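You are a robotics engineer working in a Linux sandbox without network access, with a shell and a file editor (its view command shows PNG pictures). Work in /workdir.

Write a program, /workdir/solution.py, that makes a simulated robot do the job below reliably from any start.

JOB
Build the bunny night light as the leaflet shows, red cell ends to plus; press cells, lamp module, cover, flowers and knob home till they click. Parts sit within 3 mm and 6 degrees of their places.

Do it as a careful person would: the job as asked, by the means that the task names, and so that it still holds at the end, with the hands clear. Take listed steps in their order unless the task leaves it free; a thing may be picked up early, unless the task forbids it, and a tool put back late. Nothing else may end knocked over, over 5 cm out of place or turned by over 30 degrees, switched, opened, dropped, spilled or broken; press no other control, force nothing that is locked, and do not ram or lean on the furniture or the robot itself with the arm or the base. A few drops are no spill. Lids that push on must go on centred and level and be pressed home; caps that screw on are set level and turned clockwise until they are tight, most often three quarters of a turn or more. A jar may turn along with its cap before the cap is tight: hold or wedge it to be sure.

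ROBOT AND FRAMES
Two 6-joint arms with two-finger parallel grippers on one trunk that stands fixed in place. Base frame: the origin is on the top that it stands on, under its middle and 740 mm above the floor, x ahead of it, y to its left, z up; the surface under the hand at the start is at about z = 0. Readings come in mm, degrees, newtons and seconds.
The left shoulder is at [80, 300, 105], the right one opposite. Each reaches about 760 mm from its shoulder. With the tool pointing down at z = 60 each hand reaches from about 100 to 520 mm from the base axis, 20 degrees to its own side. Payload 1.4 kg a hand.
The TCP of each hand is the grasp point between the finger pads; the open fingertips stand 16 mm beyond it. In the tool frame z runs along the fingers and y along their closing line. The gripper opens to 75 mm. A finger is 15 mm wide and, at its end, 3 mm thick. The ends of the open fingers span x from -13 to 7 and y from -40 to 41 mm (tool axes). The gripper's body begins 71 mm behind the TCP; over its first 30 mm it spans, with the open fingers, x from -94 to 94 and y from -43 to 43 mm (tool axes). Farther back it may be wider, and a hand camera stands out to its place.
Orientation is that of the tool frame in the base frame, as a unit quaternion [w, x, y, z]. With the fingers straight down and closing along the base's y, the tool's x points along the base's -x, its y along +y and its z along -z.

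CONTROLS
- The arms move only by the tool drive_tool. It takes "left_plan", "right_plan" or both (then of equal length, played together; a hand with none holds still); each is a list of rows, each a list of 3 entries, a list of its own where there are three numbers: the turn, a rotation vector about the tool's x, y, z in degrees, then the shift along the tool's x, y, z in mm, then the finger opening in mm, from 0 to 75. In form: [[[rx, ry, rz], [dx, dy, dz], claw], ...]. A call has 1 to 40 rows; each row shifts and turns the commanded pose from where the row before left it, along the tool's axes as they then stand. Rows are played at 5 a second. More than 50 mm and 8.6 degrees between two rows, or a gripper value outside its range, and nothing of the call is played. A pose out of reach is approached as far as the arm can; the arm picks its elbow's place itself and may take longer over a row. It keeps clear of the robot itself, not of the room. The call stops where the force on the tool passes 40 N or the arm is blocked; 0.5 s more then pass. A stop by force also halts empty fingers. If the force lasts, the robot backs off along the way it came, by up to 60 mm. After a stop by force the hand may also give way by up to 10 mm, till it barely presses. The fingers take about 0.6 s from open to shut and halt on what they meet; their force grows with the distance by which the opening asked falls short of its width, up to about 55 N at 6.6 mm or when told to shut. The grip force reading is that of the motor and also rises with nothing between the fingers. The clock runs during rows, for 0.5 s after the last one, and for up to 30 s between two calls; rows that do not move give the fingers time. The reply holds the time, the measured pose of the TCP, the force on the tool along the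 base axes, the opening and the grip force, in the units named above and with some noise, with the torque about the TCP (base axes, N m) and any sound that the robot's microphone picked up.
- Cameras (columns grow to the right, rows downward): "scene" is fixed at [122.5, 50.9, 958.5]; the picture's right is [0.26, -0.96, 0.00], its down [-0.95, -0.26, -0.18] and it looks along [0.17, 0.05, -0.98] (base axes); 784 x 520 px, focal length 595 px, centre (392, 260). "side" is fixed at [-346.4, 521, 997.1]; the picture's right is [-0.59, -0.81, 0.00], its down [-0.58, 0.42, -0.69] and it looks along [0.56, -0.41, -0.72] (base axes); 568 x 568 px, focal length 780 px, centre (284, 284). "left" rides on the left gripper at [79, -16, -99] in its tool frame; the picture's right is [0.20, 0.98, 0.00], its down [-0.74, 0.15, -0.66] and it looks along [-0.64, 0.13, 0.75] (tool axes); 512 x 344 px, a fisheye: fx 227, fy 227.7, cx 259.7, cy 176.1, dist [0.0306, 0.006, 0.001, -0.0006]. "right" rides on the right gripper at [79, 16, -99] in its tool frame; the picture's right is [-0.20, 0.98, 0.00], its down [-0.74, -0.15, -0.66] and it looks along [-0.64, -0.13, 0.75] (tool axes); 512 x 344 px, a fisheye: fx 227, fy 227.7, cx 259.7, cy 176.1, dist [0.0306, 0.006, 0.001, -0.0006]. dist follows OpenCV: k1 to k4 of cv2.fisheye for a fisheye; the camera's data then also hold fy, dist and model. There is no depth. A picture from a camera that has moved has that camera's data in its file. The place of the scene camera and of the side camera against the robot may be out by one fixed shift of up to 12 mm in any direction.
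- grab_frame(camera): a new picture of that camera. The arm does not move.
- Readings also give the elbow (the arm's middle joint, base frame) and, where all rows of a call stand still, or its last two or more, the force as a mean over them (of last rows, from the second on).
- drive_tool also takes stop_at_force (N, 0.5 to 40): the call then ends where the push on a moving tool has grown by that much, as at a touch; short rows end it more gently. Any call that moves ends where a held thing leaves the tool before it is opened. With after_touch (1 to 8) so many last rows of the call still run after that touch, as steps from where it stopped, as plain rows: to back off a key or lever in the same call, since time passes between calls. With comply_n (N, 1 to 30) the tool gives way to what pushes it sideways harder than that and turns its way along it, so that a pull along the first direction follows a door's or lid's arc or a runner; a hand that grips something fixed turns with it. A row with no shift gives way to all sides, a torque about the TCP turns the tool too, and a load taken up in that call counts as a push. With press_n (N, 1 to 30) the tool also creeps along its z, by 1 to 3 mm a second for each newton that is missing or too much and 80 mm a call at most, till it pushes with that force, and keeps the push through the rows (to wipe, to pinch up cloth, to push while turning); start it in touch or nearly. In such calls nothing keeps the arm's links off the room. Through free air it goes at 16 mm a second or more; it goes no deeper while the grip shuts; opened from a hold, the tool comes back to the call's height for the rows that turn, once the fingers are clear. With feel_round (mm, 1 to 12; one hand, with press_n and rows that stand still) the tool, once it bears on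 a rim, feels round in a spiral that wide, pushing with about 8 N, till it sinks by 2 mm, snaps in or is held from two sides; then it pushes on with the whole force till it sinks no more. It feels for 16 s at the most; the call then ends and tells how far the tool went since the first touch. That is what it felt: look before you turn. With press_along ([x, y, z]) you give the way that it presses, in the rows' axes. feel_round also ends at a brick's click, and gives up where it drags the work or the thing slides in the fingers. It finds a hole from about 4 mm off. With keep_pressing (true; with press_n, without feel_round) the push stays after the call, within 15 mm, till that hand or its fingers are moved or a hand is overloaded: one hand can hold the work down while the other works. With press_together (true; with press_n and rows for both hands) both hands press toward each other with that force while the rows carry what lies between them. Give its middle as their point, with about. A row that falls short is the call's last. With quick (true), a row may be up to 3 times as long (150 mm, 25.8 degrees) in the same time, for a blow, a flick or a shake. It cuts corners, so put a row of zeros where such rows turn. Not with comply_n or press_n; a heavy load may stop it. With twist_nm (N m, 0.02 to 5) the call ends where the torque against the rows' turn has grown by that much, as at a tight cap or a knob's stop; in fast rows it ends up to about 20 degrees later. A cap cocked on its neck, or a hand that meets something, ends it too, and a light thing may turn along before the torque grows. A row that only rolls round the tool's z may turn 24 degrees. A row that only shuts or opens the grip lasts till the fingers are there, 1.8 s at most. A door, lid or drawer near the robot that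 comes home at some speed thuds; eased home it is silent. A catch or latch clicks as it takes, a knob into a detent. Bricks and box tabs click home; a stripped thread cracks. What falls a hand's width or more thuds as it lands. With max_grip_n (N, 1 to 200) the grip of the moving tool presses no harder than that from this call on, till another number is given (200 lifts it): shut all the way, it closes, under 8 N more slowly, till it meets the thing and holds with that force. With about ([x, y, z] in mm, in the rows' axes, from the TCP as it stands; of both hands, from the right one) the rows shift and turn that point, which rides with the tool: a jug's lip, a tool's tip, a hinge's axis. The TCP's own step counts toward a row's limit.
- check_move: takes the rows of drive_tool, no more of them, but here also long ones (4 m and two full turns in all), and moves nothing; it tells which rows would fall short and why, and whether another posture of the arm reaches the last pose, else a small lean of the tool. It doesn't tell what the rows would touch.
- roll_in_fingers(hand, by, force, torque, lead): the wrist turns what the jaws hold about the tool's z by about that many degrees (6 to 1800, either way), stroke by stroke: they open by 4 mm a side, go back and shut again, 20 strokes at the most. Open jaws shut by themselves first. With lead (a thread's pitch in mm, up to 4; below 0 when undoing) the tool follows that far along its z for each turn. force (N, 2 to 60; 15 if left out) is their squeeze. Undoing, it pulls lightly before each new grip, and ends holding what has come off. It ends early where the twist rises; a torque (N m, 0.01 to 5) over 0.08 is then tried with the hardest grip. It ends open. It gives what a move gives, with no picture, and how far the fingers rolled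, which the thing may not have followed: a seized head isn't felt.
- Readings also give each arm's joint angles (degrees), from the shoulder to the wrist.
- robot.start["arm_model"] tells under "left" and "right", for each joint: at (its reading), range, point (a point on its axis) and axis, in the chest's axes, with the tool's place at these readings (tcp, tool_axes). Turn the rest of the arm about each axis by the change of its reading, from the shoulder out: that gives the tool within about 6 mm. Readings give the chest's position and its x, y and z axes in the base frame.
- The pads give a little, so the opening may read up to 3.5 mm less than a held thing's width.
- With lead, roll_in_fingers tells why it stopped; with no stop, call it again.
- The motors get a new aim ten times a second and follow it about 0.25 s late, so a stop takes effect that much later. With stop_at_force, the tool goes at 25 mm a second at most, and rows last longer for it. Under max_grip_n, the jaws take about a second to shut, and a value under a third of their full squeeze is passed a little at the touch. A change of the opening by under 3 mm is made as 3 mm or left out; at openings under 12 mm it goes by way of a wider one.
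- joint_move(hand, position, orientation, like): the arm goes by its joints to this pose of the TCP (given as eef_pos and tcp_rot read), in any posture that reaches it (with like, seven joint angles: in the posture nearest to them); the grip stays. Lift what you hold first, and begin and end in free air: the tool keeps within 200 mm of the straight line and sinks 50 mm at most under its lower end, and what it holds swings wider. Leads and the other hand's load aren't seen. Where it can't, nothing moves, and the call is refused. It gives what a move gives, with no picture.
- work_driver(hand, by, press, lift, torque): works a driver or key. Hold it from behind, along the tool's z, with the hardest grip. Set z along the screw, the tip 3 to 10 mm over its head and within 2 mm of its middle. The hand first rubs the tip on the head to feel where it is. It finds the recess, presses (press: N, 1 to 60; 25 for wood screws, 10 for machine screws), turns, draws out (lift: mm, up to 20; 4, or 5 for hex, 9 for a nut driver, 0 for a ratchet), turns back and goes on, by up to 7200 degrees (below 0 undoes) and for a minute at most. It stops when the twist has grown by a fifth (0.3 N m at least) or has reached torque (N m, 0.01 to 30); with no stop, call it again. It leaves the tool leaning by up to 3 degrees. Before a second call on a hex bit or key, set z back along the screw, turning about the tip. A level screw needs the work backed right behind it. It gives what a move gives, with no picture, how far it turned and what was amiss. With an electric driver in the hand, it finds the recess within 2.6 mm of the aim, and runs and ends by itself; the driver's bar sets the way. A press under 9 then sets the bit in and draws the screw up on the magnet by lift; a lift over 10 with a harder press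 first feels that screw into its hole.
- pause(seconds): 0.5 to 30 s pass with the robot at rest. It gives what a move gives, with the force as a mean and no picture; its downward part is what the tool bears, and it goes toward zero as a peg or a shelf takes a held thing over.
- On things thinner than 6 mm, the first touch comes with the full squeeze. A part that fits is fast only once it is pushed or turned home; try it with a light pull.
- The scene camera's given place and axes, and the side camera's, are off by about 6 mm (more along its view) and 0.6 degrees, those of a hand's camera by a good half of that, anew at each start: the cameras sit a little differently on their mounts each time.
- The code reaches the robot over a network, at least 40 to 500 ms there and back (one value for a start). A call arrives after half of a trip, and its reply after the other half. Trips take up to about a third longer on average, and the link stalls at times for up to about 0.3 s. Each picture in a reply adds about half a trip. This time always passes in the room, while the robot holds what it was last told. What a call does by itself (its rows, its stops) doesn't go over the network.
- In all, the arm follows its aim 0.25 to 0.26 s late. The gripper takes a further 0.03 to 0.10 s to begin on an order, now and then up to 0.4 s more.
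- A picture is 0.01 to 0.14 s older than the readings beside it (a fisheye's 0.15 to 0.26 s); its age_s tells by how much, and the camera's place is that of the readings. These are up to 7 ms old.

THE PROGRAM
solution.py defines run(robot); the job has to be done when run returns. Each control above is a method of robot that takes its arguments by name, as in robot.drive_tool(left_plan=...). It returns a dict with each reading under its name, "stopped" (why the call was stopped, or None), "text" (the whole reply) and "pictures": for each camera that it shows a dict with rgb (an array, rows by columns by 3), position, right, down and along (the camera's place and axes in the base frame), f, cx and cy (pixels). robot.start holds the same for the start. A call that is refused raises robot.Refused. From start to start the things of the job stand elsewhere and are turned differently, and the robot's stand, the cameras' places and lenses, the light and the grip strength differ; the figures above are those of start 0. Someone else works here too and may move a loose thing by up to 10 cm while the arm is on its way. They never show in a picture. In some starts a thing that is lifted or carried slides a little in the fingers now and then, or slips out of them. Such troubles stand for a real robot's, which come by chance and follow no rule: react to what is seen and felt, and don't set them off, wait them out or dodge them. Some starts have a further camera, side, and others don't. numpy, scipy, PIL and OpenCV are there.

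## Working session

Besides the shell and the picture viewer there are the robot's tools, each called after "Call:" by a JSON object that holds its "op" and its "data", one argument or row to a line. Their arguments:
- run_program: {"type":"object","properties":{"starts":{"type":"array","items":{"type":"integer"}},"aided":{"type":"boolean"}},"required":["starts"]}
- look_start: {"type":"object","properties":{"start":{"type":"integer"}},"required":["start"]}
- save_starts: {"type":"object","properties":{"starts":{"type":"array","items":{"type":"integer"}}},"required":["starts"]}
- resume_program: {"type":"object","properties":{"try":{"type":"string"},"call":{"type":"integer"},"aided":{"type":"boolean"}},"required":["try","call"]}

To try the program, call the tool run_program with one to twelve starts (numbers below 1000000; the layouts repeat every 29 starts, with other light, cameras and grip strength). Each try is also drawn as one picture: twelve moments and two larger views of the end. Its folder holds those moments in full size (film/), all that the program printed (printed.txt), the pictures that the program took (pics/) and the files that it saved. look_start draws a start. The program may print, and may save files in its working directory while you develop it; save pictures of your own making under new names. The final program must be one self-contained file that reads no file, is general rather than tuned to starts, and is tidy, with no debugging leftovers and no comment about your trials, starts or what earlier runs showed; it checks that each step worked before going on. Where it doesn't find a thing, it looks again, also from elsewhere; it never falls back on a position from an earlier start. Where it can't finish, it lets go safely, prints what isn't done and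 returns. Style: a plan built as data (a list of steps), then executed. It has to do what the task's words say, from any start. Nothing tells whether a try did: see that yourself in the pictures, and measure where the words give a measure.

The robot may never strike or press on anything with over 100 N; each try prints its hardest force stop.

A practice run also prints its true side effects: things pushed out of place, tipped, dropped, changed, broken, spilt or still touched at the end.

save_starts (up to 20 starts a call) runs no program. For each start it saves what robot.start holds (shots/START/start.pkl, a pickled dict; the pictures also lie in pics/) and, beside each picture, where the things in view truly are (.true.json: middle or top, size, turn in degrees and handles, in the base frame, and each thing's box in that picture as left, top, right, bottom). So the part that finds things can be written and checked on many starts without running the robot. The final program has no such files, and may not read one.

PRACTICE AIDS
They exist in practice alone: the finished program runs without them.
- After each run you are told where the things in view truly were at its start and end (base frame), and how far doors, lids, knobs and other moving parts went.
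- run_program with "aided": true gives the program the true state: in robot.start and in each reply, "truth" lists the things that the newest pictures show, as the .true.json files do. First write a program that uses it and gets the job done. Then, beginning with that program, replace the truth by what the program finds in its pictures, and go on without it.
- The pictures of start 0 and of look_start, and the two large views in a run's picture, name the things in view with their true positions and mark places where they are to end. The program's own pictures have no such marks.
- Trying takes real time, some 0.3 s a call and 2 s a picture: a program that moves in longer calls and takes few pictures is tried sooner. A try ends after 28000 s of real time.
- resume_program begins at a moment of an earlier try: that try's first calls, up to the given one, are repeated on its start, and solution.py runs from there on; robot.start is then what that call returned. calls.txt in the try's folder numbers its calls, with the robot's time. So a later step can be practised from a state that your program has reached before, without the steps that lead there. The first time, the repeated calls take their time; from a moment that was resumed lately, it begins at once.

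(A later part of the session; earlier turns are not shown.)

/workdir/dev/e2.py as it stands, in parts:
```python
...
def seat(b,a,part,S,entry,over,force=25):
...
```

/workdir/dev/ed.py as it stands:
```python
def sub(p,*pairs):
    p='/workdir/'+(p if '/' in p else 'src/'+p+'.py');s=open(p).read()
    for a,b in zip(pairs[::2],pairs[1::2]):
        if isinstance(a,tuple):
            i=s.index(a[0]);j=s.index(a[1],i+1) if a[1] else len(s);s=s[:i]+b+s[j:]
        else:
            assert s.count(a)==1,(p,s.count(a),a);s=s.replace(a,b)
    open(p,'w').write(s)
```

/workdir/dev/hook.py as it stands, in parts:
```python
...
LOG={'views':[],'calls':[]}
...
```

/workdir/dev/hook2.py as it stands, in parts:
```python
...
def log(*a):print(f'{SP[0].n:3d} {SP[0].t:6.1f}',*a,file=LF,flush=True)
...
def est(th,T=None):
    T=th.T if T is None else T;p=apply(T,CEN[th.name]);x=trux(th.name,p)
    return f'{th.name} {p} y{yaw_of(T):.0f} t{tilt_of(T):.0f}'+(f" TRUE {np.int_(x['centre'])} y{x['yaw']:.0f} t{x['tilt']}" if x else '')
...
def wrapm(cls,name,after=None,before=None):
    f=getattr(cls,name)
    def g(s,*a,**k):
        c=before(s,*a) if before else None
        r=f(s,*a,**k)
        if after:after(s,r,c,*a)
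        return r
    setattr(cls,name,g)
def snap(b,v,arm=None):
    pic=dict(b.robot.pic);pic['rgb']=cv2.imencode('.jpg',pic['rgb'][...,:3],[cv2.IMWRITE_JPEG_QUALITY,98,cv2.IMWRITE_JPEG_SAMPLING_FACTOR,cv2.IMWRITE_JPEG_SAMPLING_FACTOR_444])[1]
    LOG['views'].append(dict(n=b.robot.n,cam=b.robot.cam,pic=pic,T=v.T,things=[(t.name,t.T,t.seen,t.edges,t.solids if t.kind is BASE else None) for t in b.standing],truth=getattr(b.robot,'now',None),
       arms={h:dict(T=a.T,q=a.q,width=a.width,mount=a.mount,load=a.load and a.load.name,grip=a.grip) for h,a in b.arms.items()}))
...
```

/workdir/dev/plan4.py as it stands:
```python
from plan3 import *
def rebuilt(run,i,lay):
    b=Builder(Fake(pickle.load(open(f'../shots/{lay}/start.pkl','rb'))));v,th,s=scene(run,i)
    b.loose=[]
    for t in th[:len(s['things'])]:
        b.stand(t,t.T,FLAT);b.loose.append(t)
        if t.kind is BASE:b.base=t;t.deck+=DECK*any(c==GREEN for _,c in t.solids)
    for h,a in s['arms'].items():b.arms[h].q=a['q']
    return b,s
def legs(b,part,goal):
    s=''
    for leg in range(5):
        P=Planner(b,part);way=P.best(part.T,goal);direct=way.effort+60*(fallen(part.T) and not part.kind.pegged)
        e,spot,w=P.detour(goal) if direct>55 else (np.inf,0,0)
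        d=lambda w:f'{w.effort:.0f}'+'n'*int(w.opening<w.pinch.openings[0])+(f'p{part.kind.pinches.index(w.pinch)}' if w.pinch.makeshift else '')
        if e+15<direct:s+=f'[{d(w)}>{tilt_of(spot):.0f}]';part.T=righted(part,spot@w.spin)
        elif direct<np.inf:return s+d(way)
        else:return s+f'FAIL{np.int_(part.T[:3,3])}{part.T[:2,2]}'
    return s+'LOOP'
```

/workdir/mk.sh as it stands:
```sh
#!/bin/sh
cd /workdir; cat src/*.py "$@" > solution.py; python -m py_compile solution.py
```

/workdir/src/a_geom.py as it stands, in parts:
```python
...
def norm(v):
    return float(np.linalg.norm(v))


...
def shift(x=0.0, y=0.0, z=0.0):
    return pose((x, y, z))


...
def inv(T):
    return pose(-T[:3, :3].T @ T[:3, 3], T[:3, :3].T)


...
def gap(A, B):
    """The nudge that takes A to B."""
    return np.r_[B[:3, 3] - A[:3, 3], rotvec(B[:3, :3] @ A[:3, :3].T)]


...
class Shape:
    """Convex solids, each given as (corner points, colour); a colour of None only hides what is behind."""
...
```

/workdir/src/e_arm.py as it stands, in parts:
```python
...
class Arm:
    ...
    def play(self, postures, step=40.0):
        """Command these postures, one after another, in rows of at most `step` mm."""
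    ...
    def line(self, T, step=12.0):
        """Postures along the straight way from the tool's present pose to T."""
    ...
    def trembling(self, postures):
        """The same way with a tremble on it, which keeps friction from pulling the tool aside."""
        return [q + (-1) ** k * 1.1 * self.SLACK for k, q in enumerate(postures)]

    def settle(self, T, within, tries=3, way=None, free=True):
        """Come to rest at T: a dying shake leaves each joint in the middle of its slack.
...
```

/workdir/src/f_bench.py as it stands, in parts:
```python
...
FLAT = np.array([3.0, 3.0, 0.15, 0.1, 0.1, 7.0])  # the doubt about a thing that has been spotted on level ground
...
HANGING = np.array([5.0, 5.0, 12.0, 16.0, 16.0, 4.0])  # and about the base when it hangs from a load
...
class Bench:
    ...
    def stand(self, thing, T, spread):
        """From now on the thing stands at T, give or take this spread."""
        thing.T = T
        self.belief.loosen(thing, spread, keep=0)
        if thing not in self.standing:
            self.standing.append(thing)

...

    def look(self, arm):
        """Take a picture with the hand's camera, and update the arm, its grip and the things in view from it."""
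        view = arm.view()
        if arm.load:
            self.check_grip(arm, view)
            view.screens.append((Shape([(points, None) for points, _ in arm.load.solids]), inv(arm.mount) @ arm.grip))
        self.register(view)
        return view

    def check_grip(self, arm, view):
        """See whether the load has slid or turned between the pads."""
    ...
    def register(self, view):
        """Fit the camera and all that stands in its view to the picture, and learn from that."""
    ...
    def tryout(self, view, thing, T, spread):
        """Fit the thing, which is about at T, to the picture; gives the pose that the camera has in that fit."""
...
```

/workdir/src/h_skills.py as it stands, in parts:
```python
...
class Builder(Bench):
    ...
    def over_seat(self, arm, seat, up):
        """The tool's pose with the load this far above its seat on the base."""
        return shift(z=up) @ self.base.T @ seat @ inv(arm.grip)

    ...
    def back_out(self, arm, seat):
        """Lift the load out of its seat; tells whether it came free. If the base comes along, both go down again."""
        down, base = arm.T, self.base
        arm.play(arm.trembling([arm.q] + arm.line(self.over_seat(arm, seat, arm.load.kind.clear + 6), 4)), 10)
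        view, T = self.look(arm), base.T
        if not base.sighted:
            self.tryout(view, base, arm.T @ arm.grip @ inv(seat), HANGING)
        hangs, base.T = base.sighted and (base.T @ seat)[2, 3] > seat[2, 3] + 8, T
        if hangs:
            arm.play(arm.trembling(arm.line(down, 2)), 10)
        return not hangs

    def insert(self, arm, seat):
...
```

```bash
cd /workdir && cat src/e_arm.py src/i_plan.py && cat dev/hook.py dev/hook2.py && ls runs | tail -8
```

```text
# ----------------------------------------------------------------------------
# Arms. Poses given to and by an arm are true ones; postures are as the motors read them.
# ----------------------------------------------------------------------------

PADS = (0, 0, 10)  # about where the fingers hold a thing
PALM = np.vstack([box(np.linspace(-94, 8, 6), np.linspace(-62, 62, 7), (-71, -110)),
                  box((-94, -75), np.linspace(-60, 60, 7), (-51,))])


@functools.lru_cache
def finger_points(opening):
    """Points all along the edges of the fingers."""
    ends = Shape(finger_solids(opening)).ends
    return np.unique(np.linspace(ends[:, 0], ends[:, 1], 9).reshape(-1, 3).round(1), axis=0)


class Setback(Exception):
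    """A step did not work out this time."""


class Stopped(Setback):
    """A move was cut short."""


class Jammed(Exception):
    """A part will go neither into its seat nor out of it."""


class Offsets:
    """Six numbers by which readings are off."""

    def __init__(self, belief, spread):
        self.value = np.zeros(6)
        belief.loosen(self, spread)

    def correct(self, d):
        self.value = self.value + d


class Arm:
    SLACK = np.array([0.3, 0.85, -0.65, 0.5, 0.4, 0.4])  # degrees by which friction lets each joint lag
    SHAKE = np.outer([1.6, -1.45, 1.3, -1.15, 1.0, -0.85, 0.7, -0.5, 0.0], SLACK)  # a dying shake
    STIFFNESS = np.array([1.4, 1.4, 1.4, 0.175, 0.175, 0.175])  # N m for each degree of lag
    DRIFT = np.array([0.8, 0.8, 1.3, 0.25, 0.25, 0.2])  # the part of the tool's error that changes with the posture

    def __init__(self, robot, side, belief):
        self.robot, self.side, self.belief = robot, side, belief
        self.chain = Chain(robot.start, side)
        self.offsets = Offsets(belief, [0.4, 0.45, 0.3, 3.0, 1.8, 2.6])
        self.sag, self.drift = Offsets(belief, [1.5, 1.5, 1.2, 0.3, 0.35, 0.3]), Offsets(belief, self.DRIFT)
        self.sag.correct([0, 0, 0, 0, -0.8, 0])
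        self.start_slopes = self.chain.forward(self.chain.home)[1] * np.c_[[1, 1, 1, 0, 0, 0]]
        self.q, self.clicks = self.chain.home, 0
        self.load, self.grip = None, None  # the thing that it holds, and that thing's pose in the tool's frame
        self.note(robot.start)
        self.aim, self.opening = self.read, 75.0
        self.mount, self.calibrated = inv(self.read) @ View(robot.start["pictures"][side]).T, False
        lens = box((-15, 15), (-15, 15), (-15, 15)) + self.mount[:3, 3] - 10 * self.mount[:3, 2]
        self.palm = np.vstack([PALM, lens, lens - (35, 0, 5)])  # with the camera and its stalk

    def hear(self, reply):
        self.clicks += any(sound in reply["text"] for sound in ("snap", "click"))

    def note(self, reply):
        """Take in the readings of a reply."""
        before = self.q
        self.read = pose(reply[self.side + "_eef_pos"], from_quaternion(reply[self.side + "_tcp_rot"]))
        self.q = self.chain.nearest(self.read, np.array(reply[self.side + "_joint angles"])[JOINTS], -5)
        self.width = reply[self.side + "_opening"]
        self.hear(reply)
        keep = np.exp(-(np.abs(self.q - before).max() + 0.3) / 40)
        self.drift.value = self.drift.value * keep
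        self.belief.loosen(self.drift, self.DRIFT * np.sqrt(1 - keep ** 2), keep)

    @property
    def bias(self):
        """The tool's error beside the joints' offsets; the readings are zeroed in the starting posture."""
        return self.sag.value + self.drift.value - self.start_slopes @ self.offsets.value

    def pose_at(self, q):
        return nudge(self.chain.forward(q + self.offsets.value)[0], self.bias)

    @property
    def T(self):
        return self.pose_at(self.q)

    def exact(self, T, near=None):
        """The postures for these tool poses, whatever the joints' ranges."""
        near = self.chain.roughly(T) if near is None else near
        return self.chain.inverse(nudge(T, -self.bias), near + self.offsets.value) - self.offsets.value

    def posture(self, T, near=None):
        """The posture that brings the tool to T, or as near to it as the joints allow."""
        q = self.exact(T, near)
        if self.chain.margin(q) < 3:
            q = np.where(np.isnan(q), self.chain.roughly(T), q) if near is None else near
            for _ in range(3):
                q = self.chain.nearest(nudge(self.chain.forward(q)[0], gap(self.pose_at(q), T)), q)
        return q

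    def hull(self):
        """Rough solids of the whole arm."""
        T, joints, _ = self.chain.frames(self.q)
        cube = box((-42, 42), (-42, 42), (-42, 42))
        ends = [joints[0] * (1, 1, 0), *joints[1:4], apply(T, (0, 0, -110))]
        hand = box((-94, 100), (-65, 65), (-70, -130)), box((-50, 6), (-60, 60), (16, -70))
        return [np.vstack([a + cube, b + cube]) for a, b in zip(ends, ends[1:])] + [apply(T, points) for points in hand]

    def view(self, picture=None):
        """A picture of the hand camera, with the fingers screened off."""
        if picture is None:
            reply = self.robot.grab_frame(camera=self.side)
            self.hear(reply)
            picture = reply["pictures"][self.side]
        if not self.calibrated and not self.load:
            self.find_fingers(picture)
        view = View(picture)
        view.T = view.prior = self.T @ self.mount
        hand = [points for points, _ in finger_solids(self.width)] + [box((-70, 6), (-65, 65), (-45, -100))]
        view.screens = [(Shape([(points, None) for points in hand]), inv(self.mount))]
        T, J = self.chain.forward(self.q + self.offsets.value)
        to_lens = lever(T[:3, :3] @ self.mount[:3, 3])
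        view.terms = {self.offsets: to_lens @ (J - self.start_slopes), self.sag: to_lens, self.drift: to_lens}
        self.belief.loosen(self.drift, [0.2, 0.2, 0.2, 0.08, 0.08, 0.08])
        return view

    def find_fingers(self, picture):
        """Work out from the empty fingers in a picture how the camera sits on the hand."""
        view, fingers = View(picture), Body(Shape(finger_solids(self.width), plain=True), DOWN)
        view.T = view.prior = DOWN @ self.mount
        axes = np.kron(np.eye(2), view.T[:3, :3])
        spread = axes @ np.diag([2.0, 2.0, 6.0, 0.35, 0.35, 0.35]) ** 2 @ axes.T
        view.T = nudge(view.T, -likeliest([Edges(view, fingers, [fingers])], spread, view.T[:3, 3], 5000))
        fit(view, [fingers], [fingers], [view], spread, (4, 4, 3, 2, 2, 1.5, 1.5))
        if fingers.seen > 0.62:
            self.mount, self.calibrated = inv(DOWN) @ view.T, True

    def drive(self, poses, **options):
        """Command these poses as the motors read them; raises a Setback where that is cut short or the load is lost."""
        moves = [inv(a) @ b for a, b in zip([self.aim] + poses, poses)]
        rows = [[rotvec(D).tolist(), D[:3, 3].tolist(), float(self.opening)] for D in moves]
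        reply = self.robot.drive_tool(**{self.side + "_plan": rows}, **options)
        self.note(reply)
        self.aim = self.read if reply["stopped"] or "out of reach" in reply["text"] else poses[-1]
        if self.load and not self.opening and ("left the tool" in reply["text"] or self.width < 5):
            name, self.load = self.load.name, None
            raise Setback("the %s slipped out of the fingers" % name)
        if self.aim is self.read:
            raise Stopped("the %s arm fell short (%s)" % (self.side, reply["stopped"] or "out of reach"))

    def play(self, postures, step=40.0):
        """Command these postures, one after another, in rows of at most `step` mm."""
        poses, last = [self.aim], self.chain.nearest(self.aim, self.q, -5)
        step = min(step, 22.0) if self.load else step
        for q in postures:
            for count in itertools.count(int(np.abs(q - last).max() / 12) + 1):
                way = self.chain.forward(np.linspace(last, q, count + 1))[0]
                if all(norm(d[:3]) < step and norm(d[3:]) < 8 for d in map(gap, way, way[1:])):
                    break
            poses, last = poses + list(way[1:]), q
        for k in range(1, len(poses), 40):
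            self.drive(poses[k:k + 40])

    def fingers(self, opening, **options):
        self.opening = opening
        self.drive([self.aim] * 2, **options)

    def line(self, T, step=12.0):
        """Postures along the straight way from the tool's present pose to T."""
        start, way = self.T, [self.q]
        d = gap(start, T)
        n = int(max(norm(d[:3]) / step, norm(d[3:]) / 5)) + 1
        for k in range(n):
            way.append(self.posture(nudge(start, d * (k + 1) / n), way[-1]))
        return way[1:]

    def trembling(self, postures):
        """The same way with a tremble on it, which keeps friction from pulling the tool aside."""
        return [q + (-1) ** k * 1.1 * self.SLACK for k, q in enumerate(postures)]

    def settle(self, T, within, tries=3, way=None, free=True):
        """Come to rest at T: a dying shake leaves each joint in the middle of its slack.

        Only where the tool is sure to be free does the miss that remains tell how the arm sags."""
        way = way or self.line(T)
        q = self.posture(T, way[-1])
        for _ in range(tries):
            self.play(way + list(q + self.SHAKE))
            way, self.aim = [], nudge(self.aim, 0.5 * free * gap(self.aim, self.read))
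            if not free or norm(gap(self.pose_at(q), self.T)[:3] * (1, 1, 0.4)) < within:
                break

    def pushing(self, T, force):
        """The posture to command so that the soft joints, with the tool held at T, push with this force."""
        q = self.posture(T, self.q)
        J = self.chain.forward(q + self.offsets.value)[1]
        return q + np.degrees(force @ J[:3]) / 1000 / self.STIFFNESS

    @property
    def berth(self):
        """The room to keep under the hand and its load: the arm sags, and a wide load dips where the wrist leans."""
        return 20 + (0.15 * self.load.radius if self.load else 0)

    def outer(self):
        """Points all round the hand and its load, in the tool's frame."""
        points = [self.palm, finger_points(75.0)]
        if self.load:
            points.append(apply(self.grip, box(*np.linspace(self.load.outer.min(0), self.load.outer.max(0), 5).T)))
        return np.vstack(points)


# ----------------------------------------------------------------------------
# The plan: the leaflet's steps, each with its part and that part's pose in the base's frame.
# ----------------------------------------------------------------------------

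@dataclass
class Step:
    name: str
    kind: Kind
    seat: np.ndarray


ATTEMPTS = 14
PLAN = [
    Step("first cell", CELL, shift(0, HOLDERS[0], PLATE + 4)),
    Step("second cell", CELL, shift(0, HOLDERS[1], PLATE + 4)),
    Step("lamp module", LAMP, shift(z=PLATE + 9.5)),
    Step("cover", COVER, shift(z=PLATE)),
    Step("first flower", FLOWER, shift(*FLOWER_HOLES[0], PLATE + DECK)),
    Step("second flower", FLOWER, shift(*FLOWER_HOLES[1], PLATE + DECK)),
    Step("third flower", FLOWER, shift(*FLOWER_HOLES[2], PLATE + DECK)),
    Step("knob", KNOB, shift(*SHAFT, PLATE + DECK + 1)),
    Step("diffuser", DIFFUSER, shift(z=PLATE + DECK)),
    Step("bunny", BUNNY, shift(z=PLATE + NECK)),
]


def run(robot):
    builder = Builder(robot)
    done = list(itertools.takewhile(builder.perform, PLAN))
    builder.finish()
    if len(done) < len(PLAN):
        print("Not done: " + ", ".join(step.name for step in PLAN[len(done):]))
    else:
        print("The night light is built.")
import pickle,time
np.set_printoptions(precision=1,suppress=True,linewidth=170)
LOG={'views':[],'calls':[]}
class Spy:
    def __init__(s,robot):
        s.rb=robot;s.start=robot.start;s.Refused=robot.Refused;s.truth={};s.n=0;s.t=robot.start.get('t',0);s.upd(robot.start);s.last=robot.start
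    def upd(s,r):
        if r.get('truth'):
            s.now=r['truth']
            for n in {t['name'] for t in r['truth']}: s.truth[n]=[t for t in r['truth'] if t['name']==n]
    def __getattr__(s,name):
        def f(**k):
            r=getattr(s.rb,name)(**k);s.upd(r);s.n+=1;s.t=r.get('t',s.t)
            if name!='grab_frame':
                s.last=r
                ex=[l for l in r['text'].split('\n') if not l.startswith(('left_','right_','chest','t:')) and 'joints allow' not in l and 'stops so far' not in l]
                if ex:print('  !!',s.n,s.t,[e[:200] for e in ex])
            else: s.pic=r['pictures'][k['camera']];s.cam=k['camera']
            return r
        return f
def dump(): pickle.dump(LOG,open('shots.pkl','wb'))
def tool(p,yaw=0,tilt=0): return pose(p)@turn(z=yaw)@turn(y=-tilt)@DOWN
import traceback
TN={'base':'night light base','cell':'battery cell','lamp module':'lamp module','cover':'green lamp cover','flower':'pink flower peg','knob':'wooden dimmer knob','diffuser':'yellow diffuser','bunny':'hollow bunny shade','cover board':'night light cover board','fittings board':'night light fittings board','leaflet':'night light leaflet'}
CEN={'base':(0,0,29),'cell':(0,0,7),'lamp module':(0,0,16),'cover':(0,0,23),'flower':(0,0,7),'knob':(0,0,8.5),'diffuser':(0,0,17.5),'bunny':(-9.85,-.35,38.5),'cover board':(0,0,4.5),'fittings board':(0,0,6),'leaflet':(0,20,133)}
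LF=open('log.txt','w');SP=[None]
def log(*a):print(f'{SP[0].n:3d} {SP[0].t:6.1f}',*a,file=LF,flush=True)
_print=print
def print(*a,**k):
    if 'file' in k:return _print(*a,**k)
    log('>>',*a)
    if not str(a[0]).startswith('  !!'):_print(f'[{SP[0].n}]',*a)
def trux(name,p):
    c=SP[0].truth.get(TN[name]);return min(c,key=lambda t:norm(np.array(t['centre'])-p)) if c else None
def est(th,T=None):
    T=th.T if T is None else T;p=apply(T,CEN[th.name]);x=trux(th.name,p)
    return f'{th.name} {p} y{yaw_of(T):.0f} t{tilt_of(T):.0f}'+(f" TRUE {np.int_(x['centre'])} y{x['yaw']:.0f} t{x['tilt']}" if x else '')
def helderr(b,arm):
    T=arm.T@arm.grip;p=apply(T,CEN[arm.load.name]);x=trux(arm.load.name,p)
    if not x:return ''
    d=[(np.array(trux(t.name,c)['centre'])-c,1/(norm(c-p)+30)**2) for t in b.standing if t.kind in(BASE,MAT,TRAY) for c in [apply(t.T,CEN[t.name])]];d=[(a,w) for a,w in d if norm(a)<12]
    e=x['centre']-p-sum(a*w for a,w in d)/(sum(w for a,w in d)+1e-12);per=arm.load.kind.period
    return f" ERR {e@arm.T[:3,:3]} y{wrap(x['yaw']-yaw_of(T),per) if per else 0:.0f} t{tilt_of(T):.0f}/{x['tilt']}"
def wrapm(cls,name,after=None,before=None):
    f=getattr(cls,name)
    def g(s,*a,**k):
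        c=before(s,*a) if before else None
        r=f(s,*a,**k)
        if after:after(s,r,c,*a)
        return r
    setattr(cls,name,g)
def snap(b,v,arm=None):
    pic=dict(b.robot.pic);pic['rgb']=cv2.imencode('.jpg',pic['rgb'][...,:3],[cv2.IMWRITE_JPEG_QUALITY,98,cv2.IMWRITE_JPEG_SAMPLING_FACTOR,cv2.IMWRITE_JPEG_SAMPLING_FACTOR_444])[1]
    LOG['views'].append(dict(n=b.robot.n,cam=b.robot.cam,pic=pic,T=v.T,things=[(t.name,t.T,t.seen,t.edges,t.solids if t.kind is BASE else None) for t in b.standing],truth=getattr(b.robot,'now',None),
       arms={h:dict(T=a.T,q=a.q,width=a.width,mount=a.mount,load=a.load and a.load.name,grip=a.grip) for h,a in b.arms.items()}))
def seenl(b):return ' '.join(f"{'mat' if t.kind is MAT else t.name[:4]}{t.seen*100:.0f}" for t in b.standing if t.edges>=12)
def a_look(b,v,c,arm):
    snap(b,v,arm);g=f' GRIP {gap(c[1],arm.grip)}' if arm.load and c[1] is not arm.grip else ''
    log(f"  look#{len(LOG['views'])-1} {arm.side[0]} j",gap(c[0],arm.T)[:3],seenl(b),(f'| held {arm.load.seen:.2f}/{arm.load.edges}'+helderr(b,arm) if arm.load else '')+g)
wrapm(Bench,'look',a_look,lambda b,arm:(arm.T,arm.grip))
wrapm(Bench,'overview',lambda b,v,c,cam:(snap(b,v),log(f"  {cam}#{len(LOG['views'])-1}",seenl(b))))
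wrapm(Bench,'find',lambda b,r,c,th,*a:r or log('  find',th.name+' NONE'))
wrapm(Bench,'choose',lambda b,r,c,th,*a:r and log('  find',est(th)+f' seen {th.seen:.2f}'))
wrapm(Builder,'pick',lambda b,r,c,part,way:log('  picked w',way.arm.width,'grip err',gap(inv(way.hold),way.arm.grip)) if r else log('  REPLAN'),
      lambda b,part,way:log('PICK',way.arm.side,f'effort {way.effort:.0f} tool {(part.T@way.hold)[:3,2]}',est(part)))
wrapm(Builder,'insert',None,lambda b,arm,seat,*a:(setattr(b,'seat_',seat),log('INSERT',est(b.base))))
def rel(b,arm):
    if not hasattr(b,'seat_') or not arm.load:return ''
    P=arm.T@arm.grip;g=gap(b.base.T@b.seat_,P);return f"off {g[:3]} ang {g[3:]} F {b.robot.last[arm.side+'_force']} w {arm.width}"
wrapm(Builder,'rest_on',lambda b,r,c,arm,*a:log(f'  rest {r:.1f}',rel(b,arm)))
wrapm(Builder,'press',lambda b,r,c,arm,*a:log('  press',arm.clicks>c,rel(b,arm)),lambda b,arm,*a:arm.clicks)
wrapm(Builder,'set_down',None,lambda b,arm,spot:log('SET DOWN',*((spot[:3,3],round(tilt_of(spot))) if spot is not None else ())))
def a_fit(b,r,c,step,whim):
    th=Thing(step.kind);log('DONE',est(th,b.base.T@b.seat_),'|',est(b.base))
wrapm(Builder,'fit_part',a_fit)
def _ids():return {n:o for n,o in globals().items() if isinstance(o,Kind) or (isinstance(o,type) and o.__module__==Kind.__module__)}|{'robot':SP[0]}
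def save(b):
    ids={id(o):n for n,o in _ids().items()}
    class P(pickle.Pickler):
        def persistent_id(s,o):return ids.get(id(o))
    P(open(f'state{SP[0].n}.pkl','wb')).dump((b,SP[0].n,SP[0].truth))
def load(path):
    ids=_ids()
    class U(pickle.Unpickler):
        def persistent_load(s,n):return ids[n]
    b,SP[0].n,SP[0].truth=U(open('/workdir/runs/'+path,'rb')).load();return b
_run=run
def run(robot):
    SP[0]=Spy(robot)
    try:_run(SP[0])
    except Exception:_print('CRASH',''.join([l for l in traceback.format_exc().splitlines(True) if '~~' not in l and '^^' not in l][-7:]))
    finally:log('cpu',time.process_time());dump()
wrapm(Builder,'let_go',None,lambda b,arm,*a:log('  let go',rel(b,arm)))
055_start267
056_start267
057_start267
058_start267
060_start267
060_start270
061_start267
061_start270
```

```bash
cd /workdir && cat src/c_vision.py && cat dev/cg.py
```

```text
# ----------------------------------------------------------------------------
# Vision: shapes are drawn into pictures and their edges fitted to the real ones.
# ----------------------------------------------------------------------------

VEIL = 70.0  # added to a colour, it makes the camera's response to shade about proportional
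SHADE = 0.35  # light and shade can change the step in brightness at an edge by this much
DUSK = 1.6  # and a tall thing close under the hand can look this much darker


class Body:
    """A shape at the pose T; the last fit saw the part `seen` of its `edges`."""

    def __init__(self, shape, T):
        self.shape, self.T, self.prior = shape, T, T
        self.seen, self.edges = 0.0, 0

    @property
    def merit(self):
        return self.seen * (self.seen * self.edges) ** 0.2

    def correct(self, d):
        self.T = nudge(self.T, d)


class View:
    """A picture with its lens, and the pose T of its camera."""

    def __init__(self, picture):
        u, _, vt = np.linalg.svd(np.c_[picture["right"], picture["down"], picture["along"]])
        self.T = self.prior = pose(picture["position"], u @ vt)
        self.f = np.array([picture["f"], picture.get("fy", picture["f"])], float)
        self.centre = np.array([picture["cx"], picture["cy"]], float)
        self.dist = np.array(picture["dist"], float) if picture.get("model") == "fisheye" else None
        self.rgb = balanced(picture["rgb"])
        self.tones = tone(cv2.GaussianBlur(self.rgb, (0, 0), 0.8)).astype(np.float32)
        self.size = np.array(self.rgb.shape[1::-1])
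        self.spacing = 2.0 if self.dist is None else 3.0  # pixels between the points of an edge
        self.screens = []  # (shape, pose in the camera's frame) of what stands in the way
        self.terms = {}  # how the camera's pose follows from the belief

    def bend(self, angle):
        return angle * np.polyval(np.r_[self.dist[::-1], 1.0], angle ** 2)

    def project(self, points, T=None):
        T = self.T if T is None else T
        p = (np.asarray(points, float) - T[:3, 3]) @ T[:3, :3]
        if self.dist is None:
            return p[..., :2] / np.maximum(p[..., 2:], 1e-6) * self.f + self.centre
        r = np.maximum(np.hypot(p[..., 0], p[..., 1]), 1e-9)
        return p[..., :2] * (self.bend(np.arctan2(r, p[..., 2])) / r)[..., None] * self.f + self.centre

    def rays(self, pixels):
        m = (np.asarray(pixels, float) - self.centre) / self.f
        r = np.maximum(np.linalg.norm(m, axis=-1, keepdims=True), 1e-9)
        angle = np.arctan(r)
        if self.dist is not None:
            angle = r
            for _ in range(5):
                angle = angle * r / self.bend(angle)
        return np.concatenate([m / r * np.sin(angle), np.cos(angle)], -1) @ self.T[:3, :3].T

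    def on_level(self, pixels, z):
        """Where the rays through these pixels meet the height z."""
        rays, eye = self.rays(pixels), self.T[:3, 3]
        return eye + rays * ((z - eye[2]) / np.minimum(rays[..., 2], -1e-6))[..., None]

    def shows(self, pixels, margin=3):
        inside = ((pixels > margin) & (pixels < self.size - 1 - margin)).all(-1)
        if self.dist is not None:
            inside &= np.linalg.norm(pixels - self.centre, axis=-1) < 0.485 * self.size[0] - margin
        return inside

    def screened(self):
        """An image of a quarter of the size: 1 where something stands in the way."""
        pixels = np.dstack(np.meshgrid(*(np.arange(0, n, 4) for n in self.size)))
        return np.float32(self.cast([], pixels.reshape(-1, 2))[1] >= 0).reshape(pixels.shape[:2])

    def cast(self, bodies, pixels):
        """For each pixel: the depth, the body (-1: none) and its shaded colour (NaN: unknown)."""
        rays = self.rays(pixels)
        depth, owner, colour = np.full(len(rays), np.inf), np.full(len(rays), -1), np.full((len(rays), 3), np.nan)
        for k, body in enumerate(list(bodies) + [Body(shape, self.T @ T) for shape, T in self.screens]):
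            R = body.T[:3, :3]
            d, which, normal = body.shape.cast(apply(inv(body.T), self.T[:3, 3]), rays @ R)
            hit = d < depth
            palette = np.array([solid[3] or (np.nan,) * 3 for solid in body.shape.solids], float)
            depth[hit], owner[hit] = d[hit], k
            light = 0.66 + 0.34 * np.maximum(normal[hit] @ R[2], -0.3)
            if body.shape.plain:
                light[:] = 0.9
            colour[hit] = (palette[which[hit]] + VEIL) * light[:, None] - VEIL
        return depth, owner, colour


def balanced(rgb):
    """The picture as floats, with the colour cast taken out and the grey table top at a set brightness."""
    image = np.asarray(rgb, np.float32)[..., :3]
    few = image[::4, ::4].reshape(-1, 3)
    few = few[(few.min(1) > 45) & (few.max(1) < 245)]
    if len(few) < 50:
        return image
    chroma = np.log(few[:, ::2] / few[:, 1:2])
    grey = np.zeros(2)
    for width in (0.16, 0.1, 0.06, 0.04, 0.04):
        weight = np.exp(-0.5 * ((chroma - grey) ** 2).sum(1) / width ** 2) + 1e-9
        grey = weight @ chroma / weight.sum()
    order = np.argsort(few[:, 1])
    level = few[order, 1][np.searchsorted(np.cumsum(weight[order]), weight.sum() / 2)]
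    gain = np.clip(140 / level, 0.8, 1.3) * np.exp([-grey[0], 0, -grey[1]])
    return image * gain.astype(np.float32)


def sample(image, pixels, how=cv2.INTER_LINEAR):
    flat = np.asarray(pixels, np.float32).reshape(-1, 2)
    padded = np.zeros((-(-len(flat) // 1024) * 1024 or 1024, 2), np.float32)
    padded[:len(flat)] = flat
    values = cv2.remap(image, padded.reshape(-1, 1024, 2), None, how, borderMode=cv2.BORDER_REPLICATE)
    return values.reshape(len(padded), -1)[:len(flat)].reshape(*pixels.shape[:-1], -1)


def tone(rgb):
    """Log brightness and two colour contrasts, which shade hardly changes."""
    r, g, b = np.moveaxis(np.log(np.maximum(rgb, 0) + VEIL), -1, 0)
    return np.stack([(r + g + b) / 2, 2.7 * (r - g), 2.7 * (g - b)], -1)


def unlike(seen, due):
    """How badly two tones agree (about 1 for plainly different things), forgiving light and shade."""
    light, u, v = np.moveaxis(seen - due, -1, 0)
    vivid = np.hypot(due[..., 1], due[..., 2])
    paler = (u * due[..., 1] + v * due[..., 2]) / (vivid + 1e-6)
    return ((light / 0.8) ** 2 + (paler / (0.32 + 0.45 * vivid)) ** 2
            + (u * u + v * v - paler ** 2) / (0.32 + 0.15 * vivid) ** 2)


class Edges:
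    """The edges that a body should show in a view, with the tones on both of their sides."""

    def __init__(self, view, body, bodies, spacing=3.0, side=1.3):
        eye = view.T[:3, 3]
        points, tangents, solid = body.shape.outline(apply(inv(body.T), eye), spacing / view.f[0])
        world = apply(body.T, points)
        pixels = view.project(world)
        keep = view.shows(pixels, 5) & np.array([s[3] is not None for s in body.shape.solids])[solid]
        points, world, pixels = points[keep], world[keep], pixels[keep]
        run = unit(view.project(world + 0.05 * tangents[keep] @ body.T[:3, :3].T) - pixels)
        normal = np.c_[run[:, 1], -run[:, 0]]
        cast = view.cast(bodies, np.vstack([pixels, pixels - side * normal, pixels + side * normal]))
        depth, owner, colour = (c.reshape(3, len(pixels), *c.shape[1:]) for c in cast)
        tones, known = tone(colour[1:]), ~np.isnan(colour[1:, :, 0])
        keep = (depth[0] > np.linalg.norm(world - eye, axis=1) - 0.6) & (known | (owner[1:] < 0)).all(0)
        keep &= (owner[1:] == list(bodies).index(body)).any(0)
        keep &= ~known.all(0) | (np.linalg.norm(tones[1] - tones[0], axis=1) > 0.15)
        self.view, self.body = view, body
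        self.points, self.normal, self.tones = points[keep], normal[keep], tones[:, keep]
        self.dusk = (body.shape.plain & (depth[0, keep, None, None] < 175)) * np.array([DUSK, 0, 0])

    def pixels(self, T=None, camera=None):
        return self.view.project(apply(self.body.T if T is None else T, self.points), camera)

    def likeness(self, before, after):
        """How much the tones on both sides, given as (edge, try, 3), look like those of each edge."""
        dues = [due + np.clip(seen - due, -self.dusk, 0) for seen, due in zip((before, after), self.tones[:, :, None])]
        step, want = after - before, dues[1] - dues[0]
        want = unit(np.clip(step, want - (SHADE, 0, 0), want + (SHADE, 0, 0)))
        size = np.linalg.norm(step, axis=-1)
        agree = np.nan_to_num((step * want).sum(-1) / (size + 1e-6), nan=0.8).clip(0, 1) ** 2
        wrong = sum(np.nan_to_num(unlike(seen, due)) for seen, due in zip((before, after), dues))
        return agree * size / (size + 0.12) / (1 + wrong)

    def scan(self, nudges, pivot, most=160, side=1.6):
        """How well the picture shows the body after each of these small nudges about the pivot."""
        some = copy.copy(self)
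        every = slice(None, None, len(self.points) // most + 1)
        some.tones, some.dusk, normal = self.tones[:, every], self.dusk[every], self.normal[every, None]
        world = apply(self.body.T, self.points[every])
        slopes = np.concatenate([np.broadcast_to(np.eye(3), (len(world), 3, 3)),
                                 np.radians(np.cross(np.eye(3), (world - pivot)[:, None]))], 1)
        scores = []
        for batch in np.array_split(nudges, len(nudges) // 1000 + 1):
            pixels = self.view.project(world[:, None] + batch @ slopes)
            sides = (sample(self.view.tones, pixels + s * normal) for s in (-side, side))
            scores.append(np.where(self.view.shows(pixels), some.likeness(*sides), 0.05).mean(0))
        return np.concatenate(scores)

    def match(self, reach):
        """Find each edge along its normal, within `reach` pixels: sets where it was found and how surely."""
        steps = np.arange(-np.ceil(reach) - 2, np.ceil(reach) + 2.1, 0.5)
        start = self.pixels()
        across, along = start[:, None] + steps[:, None] * self.normal[:, None], self.normal[:, None, ::-1] * (1, -1)
        rgb = np.mean([sample(self.view.rgb, across + k * self.view.spacing / 3 * along, cv2.INTER_CUBIC)
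                       for k in (-1, 0, 1)], 0)
        slope = np.linalg.norm(rgb[:, 4:-2] - rgb[:, 2:-4], axis=-1)
        quality = self.likeness(tone(rgb[:, :-6]), tone(rgb[:, 6:]))
        steps, rows = steps[4:-4], np.arange(len(start))
        low, mid, high = slope[:, :-2], slope[:, 1:-1], slope[:, 2:]
        score = ((mid >= low) & (mid > high)) * quality[:, 1:-1] * mid / (mid + 10.0)
        best = (score * np.exp(-0.5 * (steps / reach) ** 2)).argmax(1)
        low, mid, high = low[rows, best], mid[rows, best], high[rows, best]
        offset = steps[best] + 0.25 * ((high - low) / np.maximum(2 * mid - low - high, 1e-6)).clip(-1, 1)
        self.found, self.weight = start + offset[:, None] * self.normal, score[rows, best]

    def error(self, T=None, camera=None):
        return ((self.pixels(T, camera) - self.found) * self.normal).sum(1)


def fit(view, bodies, targets, free, spread, reach=(6, 4, 3, 2, 1.5)):
    """Move what is free (the view, or bodies) till the targets' edges lie on the picture.

    `spread` is the covariance of the free poses about their priors. Sets how much of each target was seen, and
    returns the information that the picture holds about the free poses."""
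    stiff, nudges = np.linalg.inv(spread), np.eye(6) * 0.02
    for k, width in enumerate(reach):
        if k % 2 == 0 or k == len(reach) - 1:
            sets = [e for e in (Edges(view, b, bodies, view.spacing) for b in targets) if len(e.points)]
        slopes = []
        for e in sets:
            e.match(width)
            error, J = e.error(), np.zeros((len(e.points), len(stiff)))
            for x, moved in ((e.body, e.error), (view, lambda T: e.error(camera=T))):
                if x in free:
                    J[:, 6 * free.index(x):][:, :6] = np.array([moved(nudge(x.T, d)) - error for d in nudges]).T / 0.02
            slopes.append(J)
        for scale in (0.7, 0.4, 0.25):
            information, pull = 0 * stiff, stiff @ np.concatenate([gap(x.prior, x.T) for x in free])
            for e, J in zip(sets, slopes):
                error = e.error()
                weight = e.weight / (1 + (error / (scale * width)) ** 2) ** 2 / max(0.5, 0.25 * width) ** 2
                information, pull = information + (J.T * weight) @ J, pull + J.T @ (weight * error)
            for x, d in zip(free, np.linalg.solve(stiff + information, -pull).reshape(-1, 6)):
                x.T = nudge(x.T, d)
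    for body in targets:
        good = [(e.weight > 0.05) & (np.abs(e.error()) < 1.0) for e in sets if e.body is body]
        body.edges = sum(map(len, good))
        body.seen = sum(g.sum() for g in good) / max(body.edges, 1)
    return information


def likeliest(sets, spread, pivot, draws=2000):
    """The nudge about the pivot, drawn from this covariance, with which the edges lie best on the picture."""
    random, root = np.random.default_rng(0), np.linalg.cholesky(spread + 1e-6 * np.eye(6))
    share = unit([len(e.points) ** 0.25 for e in sets]) ** 2
    best = np.zeros((1, 6))
    for width, side, count, keep in ((1.0, 3.0, draws, 12), (0.3, 2.2, 900, 6), (0.1, 1.6, 500, 1)):
        tries = np.vstack([best, best[np.arange(count) % len(best)] + width * random.normal(size=(count, 6))])
        scores = sum(w * e.scan(tries @ root.T, pivot, int(12 + 110 * w), side) for w, e in zip(share, sets))
        best = tries[np.argsort(-scores * np.exp(-0.015 * (tries ** 2).sum(1)))[:keep]]
    return root @ best[0]


class Belief:
    """One Gaussian over small corrections, six numbers each, to the poses of things, arms and cameras."""

    def __init__(self):
        self.owners, self.P = [], np.zeros((0, 0))

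    def loosen(self, owner, spread, keep=1.0):
        """Keep only this part of what is known about the owner, and add a spread to it."""
        if owner not in self.owners:
            self.owners.append(owner)
            self.P = np.pad(self.P, (0, 6))
        k = slice(6 * self.owners.index(owner), 6 * self.owners.index(owner) + 6)
        self.P[k] *= keep
        self.P[:, k] *= keep
        self.P[k, k] += np.diag(np.square(spread))

    def link(self, sums):
        """The matrix that gives some poses' corrections, each a sum {owner: factor} of those kept here."""
        return np.block([[terms.get(owner, np.zeros((6, 6))) for owner in self.owners] for terms in sums])

    def spread(self, link):
        return link @ self.P @ link.T

    def learn(self, link, change, information):
        """Take in a fit that moved the linked poses by `change`."""
        spread = self.spread(link)
        gain = np.linalg.solve(spread, link @ self.P).T
        self.P -= gain @ (spread - np.linalg.inv(np.linalg.inv(spread) + information)) @ gain.T
        self.P = (self.P + self.P.T) / 2
        for owner, d in zip(self.owners, (gain @ change).reshape(-1, 6)):
            owner.correct(d)
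from plan4 import *
def picture(path):
    j=json.load(open(path+'.json'));j['rgb']=cv2.imread(path+'.png')[...,::-1].copy();return j
def held(b,side,a,pic,kind):
    arm=b.arms[side];arm.q,arm.width,arm.mount,arm.calibrated=a['q'],a['width'],a['mount'],True
    arm.load,arm.grip=Thing(kind),a['grip'];return arm,arm.view(pic)
def outcomes(arm,view):
    part, axes, out = arm.load, np.kron(np.eye(2), arm.T[:3, :3]), []
    part.prior = arm.T @ arm.grip
    from_pads = lever(part.prior[:3, 3] - apply(arm.T, PADS)) @ axes
    for spread, favour in SLIDES:
        spread, part.T = from_pads @ np.diag(spread) ** 2 @ from_pads.T, part.prior
        edges = Edges(view, part, [part], view.spacing)
        part.T = nudge(part.T, likeliest([edges], spread, part.T[:3, 3], 1000))
        fit(view, [part], [part], [part], spread, (2, 1.5, 1.5))
        mid=lambda T:inv(arm.T)@T@pose(part.middle)
        out.append((part.merit*favour,part.seen,gap(mid(part.prior),mid(part.T)),part.T))
    return out
```

```bash
cd /workdir && sed -n 1,186p src/b_models.py | grep -n -i -E "clear|entry|class Kind" && dev/q <<'E'
from ed import *
sub('f_bench','''    def look(self, arm):
        """Take a picture with the hand's camera, and update the arm, its grip and the things in view from it."""
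        view = arm.view()
        if arm.load:
            self.check_grip(arm, view)
            view.screens.append((Shape([(points, None) for points, _ in arm.load.solids]), inv(arm.mount) @ arm.grip))
        self.register(view)
        return view
''','''    def glance(self, arm):
        """Take a picture with the hand's camera, and update only the hand's grip from it."""
        view = arm.view()
        if arm.load:
            self.check_grip(arm, view)
            view.screens.append((Shape([(points, None) for points, _ in arm.load.solids]), inv(arm.mount) @ arm.grip))
        return view

    def look(self, arm):
        """Take a picture with the hand's camera, and update the arm, its grip and the things in view from it."""
        view = self.glance(arm)
        self.register(view)
        return view
''')
sub('h_skills','''        down, base = arm.T, self.base
        arm.play(arm.trembling([arm.q] + arm.line(self.over_seat(arm, seat, arm.load.kind.clear + 6), 4)), 10)
        view, T = self.look(arm), base.T
        if not base.sighted:
            self.tryout(view, base, arm.T @ arm.grip @ inv(seat), HANGING)
        hangs, base.T = base.sighted and (base.T @ seat)[2, 3] > seat[2, 3] + 8, T
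        if hangs:
            arm.play(arm.trembling(arm.line(down, 2)), 10)
        return not hangs
''','''        down, base, place, lift = arm.T, self.base, self.base.T, arm.load.kind.clear + 6
        arm.play(arm.trembling([arm.q] + arm.line(self.over_seat(arm, seat, lift), 4)), 10)
        view, fits = self.glance(arm), [(0.0, lift)]
        for start in (place, arm.T @ arm.grip @ inv(seat)):
            load = self.tryout(view, base, start, HANGING) @ inv(arm.mount) @ arm.grip
            fits.append((base.merit * base.sighted, norm(gap(base.T @ seat, load)[:3])))
        base.T, free = place, max(fits)[1] > 0.5 * lift
        if not free:
            arm.play(arm.trembling(arm.line(down, 2)), 10)
            self.stand(base, place, FLAT)
        return free
''')
E
cat > dev/hook4.py <<'E'
# forced: the first round fails at once; in the second the click is overlooked
ATTEMPTS=2
_fi=Builder.feel_in;_ph=Builder.push_home
def fi(b,arm,T):
    if b.search.rounds==3:
        arm.settle(shift(z=arm.load.kind.entry+4)@T,1);return False
    return _fi(b,arm,T)
Builder.feel_in=fi
Builder.push_home=lambda b,arm,seat,c:_ph(b,arm,seat,c) and not(arm.load.kind.clicks and b.search.rounds==2)
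wrapm(Builder,'back_out',lambda b,r,c,*a:log('  back out',r,b.base.seen,b.base.edges))
def a_try(b,cam,c,view,th,T,sp):
    if sp is HANGING:
        arm=b.busy;L=cam@inv(arm.mount)@arm.grip;snap(b,view,arm)
        log(f"    hang#{len(LOG['views'])-1} seen {th.seen:.2f}/{th.edges} merit {th.merit:.2f} gap",gap(th.T@b.seat_,L),'lift',arm.load.kind.clear+6,est(th))
wrapm(Bench,'tryout',a_try)
E
./mk.sh dev/hook.py dev/hook2.py dev/hook4.py
```

```text
129:class Kind:
142:    clear: float = 0.0  # this far above its place it is free of the night light,
143:    entry: float = 0.0  # this far above it it meets its seat,
164:            clear=20, entry=8, sunk=7.5, play=0.8)
167:            pinches=(Pinch((0, 0, 20), 15.5, 6),), clear=12, entry=7, sunk=9, play=1)
168:COVER = Kind("cover", cover_solids(), enough=0.55, pinches=(Pinch((0, 0, 39), 39.5),), clear=56, entry=7, sunk=6)
174:              clear=12, entry=7, sunk=8.5, play=1.1)
176:            pinches=(Pinch((0, 0, 10), 21.5),), clear=16, entry=11, sunk=8.6)
180:                squeeze=30, clear=22, entry=13.5, dip=12, clicks=False)
186:             squeeze=22, clear=32, entry=21, play=1.5, clicks=False, loose=True)
```

Call:
{"op": "run_program", "data": {
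  "starts": [267],
  "aided": true
}}

```text
start 267: the program ran to its end; ended at 931 s after 366 calls; force stops 0; side effects: none; picture: runs/062_start267/film.png
truly, at the start (base frame, mm): night light base middle [302.0, 78.0, 29.0], turned -128.0 degrees; yellow diffuser middle [174.0, -158.0, 27.0], turned -126.0 degrees; hollow bunny shade middle [312.0, 249.0, 43.0], turned 160.0 degrees; battery cell middle [173.0, -30.0, 16.0], turned -128.0 degrees; battery cell middle [208.0, -58.0, 16.0], turned -128.0 degrees; lamp module middle [126.0, -114.0, 25.0], turned -128.0 degrees; green lamp cover middle [514.0, 185.0, 32.0], turned -131.0 degrees; wooden dimmer knob middle [228.0, -118.0, 18.0], turned -128.0 degrees; pink flower peg middle [296.0, -121.0, 16.0], turned -128.0 degrees; pink flower peg middle [262.0, -164.0, 16.0], turned -128.0 degrees; pink flower peg middle [228.0, -207.0, 16.0], turned -128.0 degrees; night light cover board middle [477.0, 218.0, 5.0], turned -131.0 degrees; night light fittings board middle [198.0, -120.0, 6.0], turned -128.0 degrees; night light leaflet middle [533.0, -137.0, 133.0], turned -126.0 degrees
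truly, at the end (base frame, mm): night light base middle [288.0, 80.0, 29.0], turned -129.0 degrees; yellow diffuser middle [287.0, 81.0, 64.0], turned 81.0 degrees; hollow bunny shade middle [293.0, 89.0, 98.0], turned -128.0 degrees; battery cell middle [312.0, 61.0, 25.0], turned -128.0 degrees; battery cell middle [264.0, 100.0, 25.0], turned -128.0 degrees; lamp module middle [288.0, 80.0, 39.0], turned -130.0 degrees; green lamp cover middle [288.0, 80.0, 37.0], turned -129.0 degrees; wooden dimmer knob middle [232.0, 64.0, 56.0], turned 12.0 degrees; pink flower peg middle [293.0, 144.0, 53.0], turned 112.0 degrees; pink flower peg middle [266.0, 122.0, 53.0], turned -129.0 degrees; pink flower peg middle [246.0, 96.0, 53.0], turned 49.0 degrees; night light fittings board middle [198.0, -120.0, 6.0], turned -128.0 degrees; night light cover board middle [477.0, 218.0, 5.0], turned -131.0 degrees
[366] The night light is built.
```

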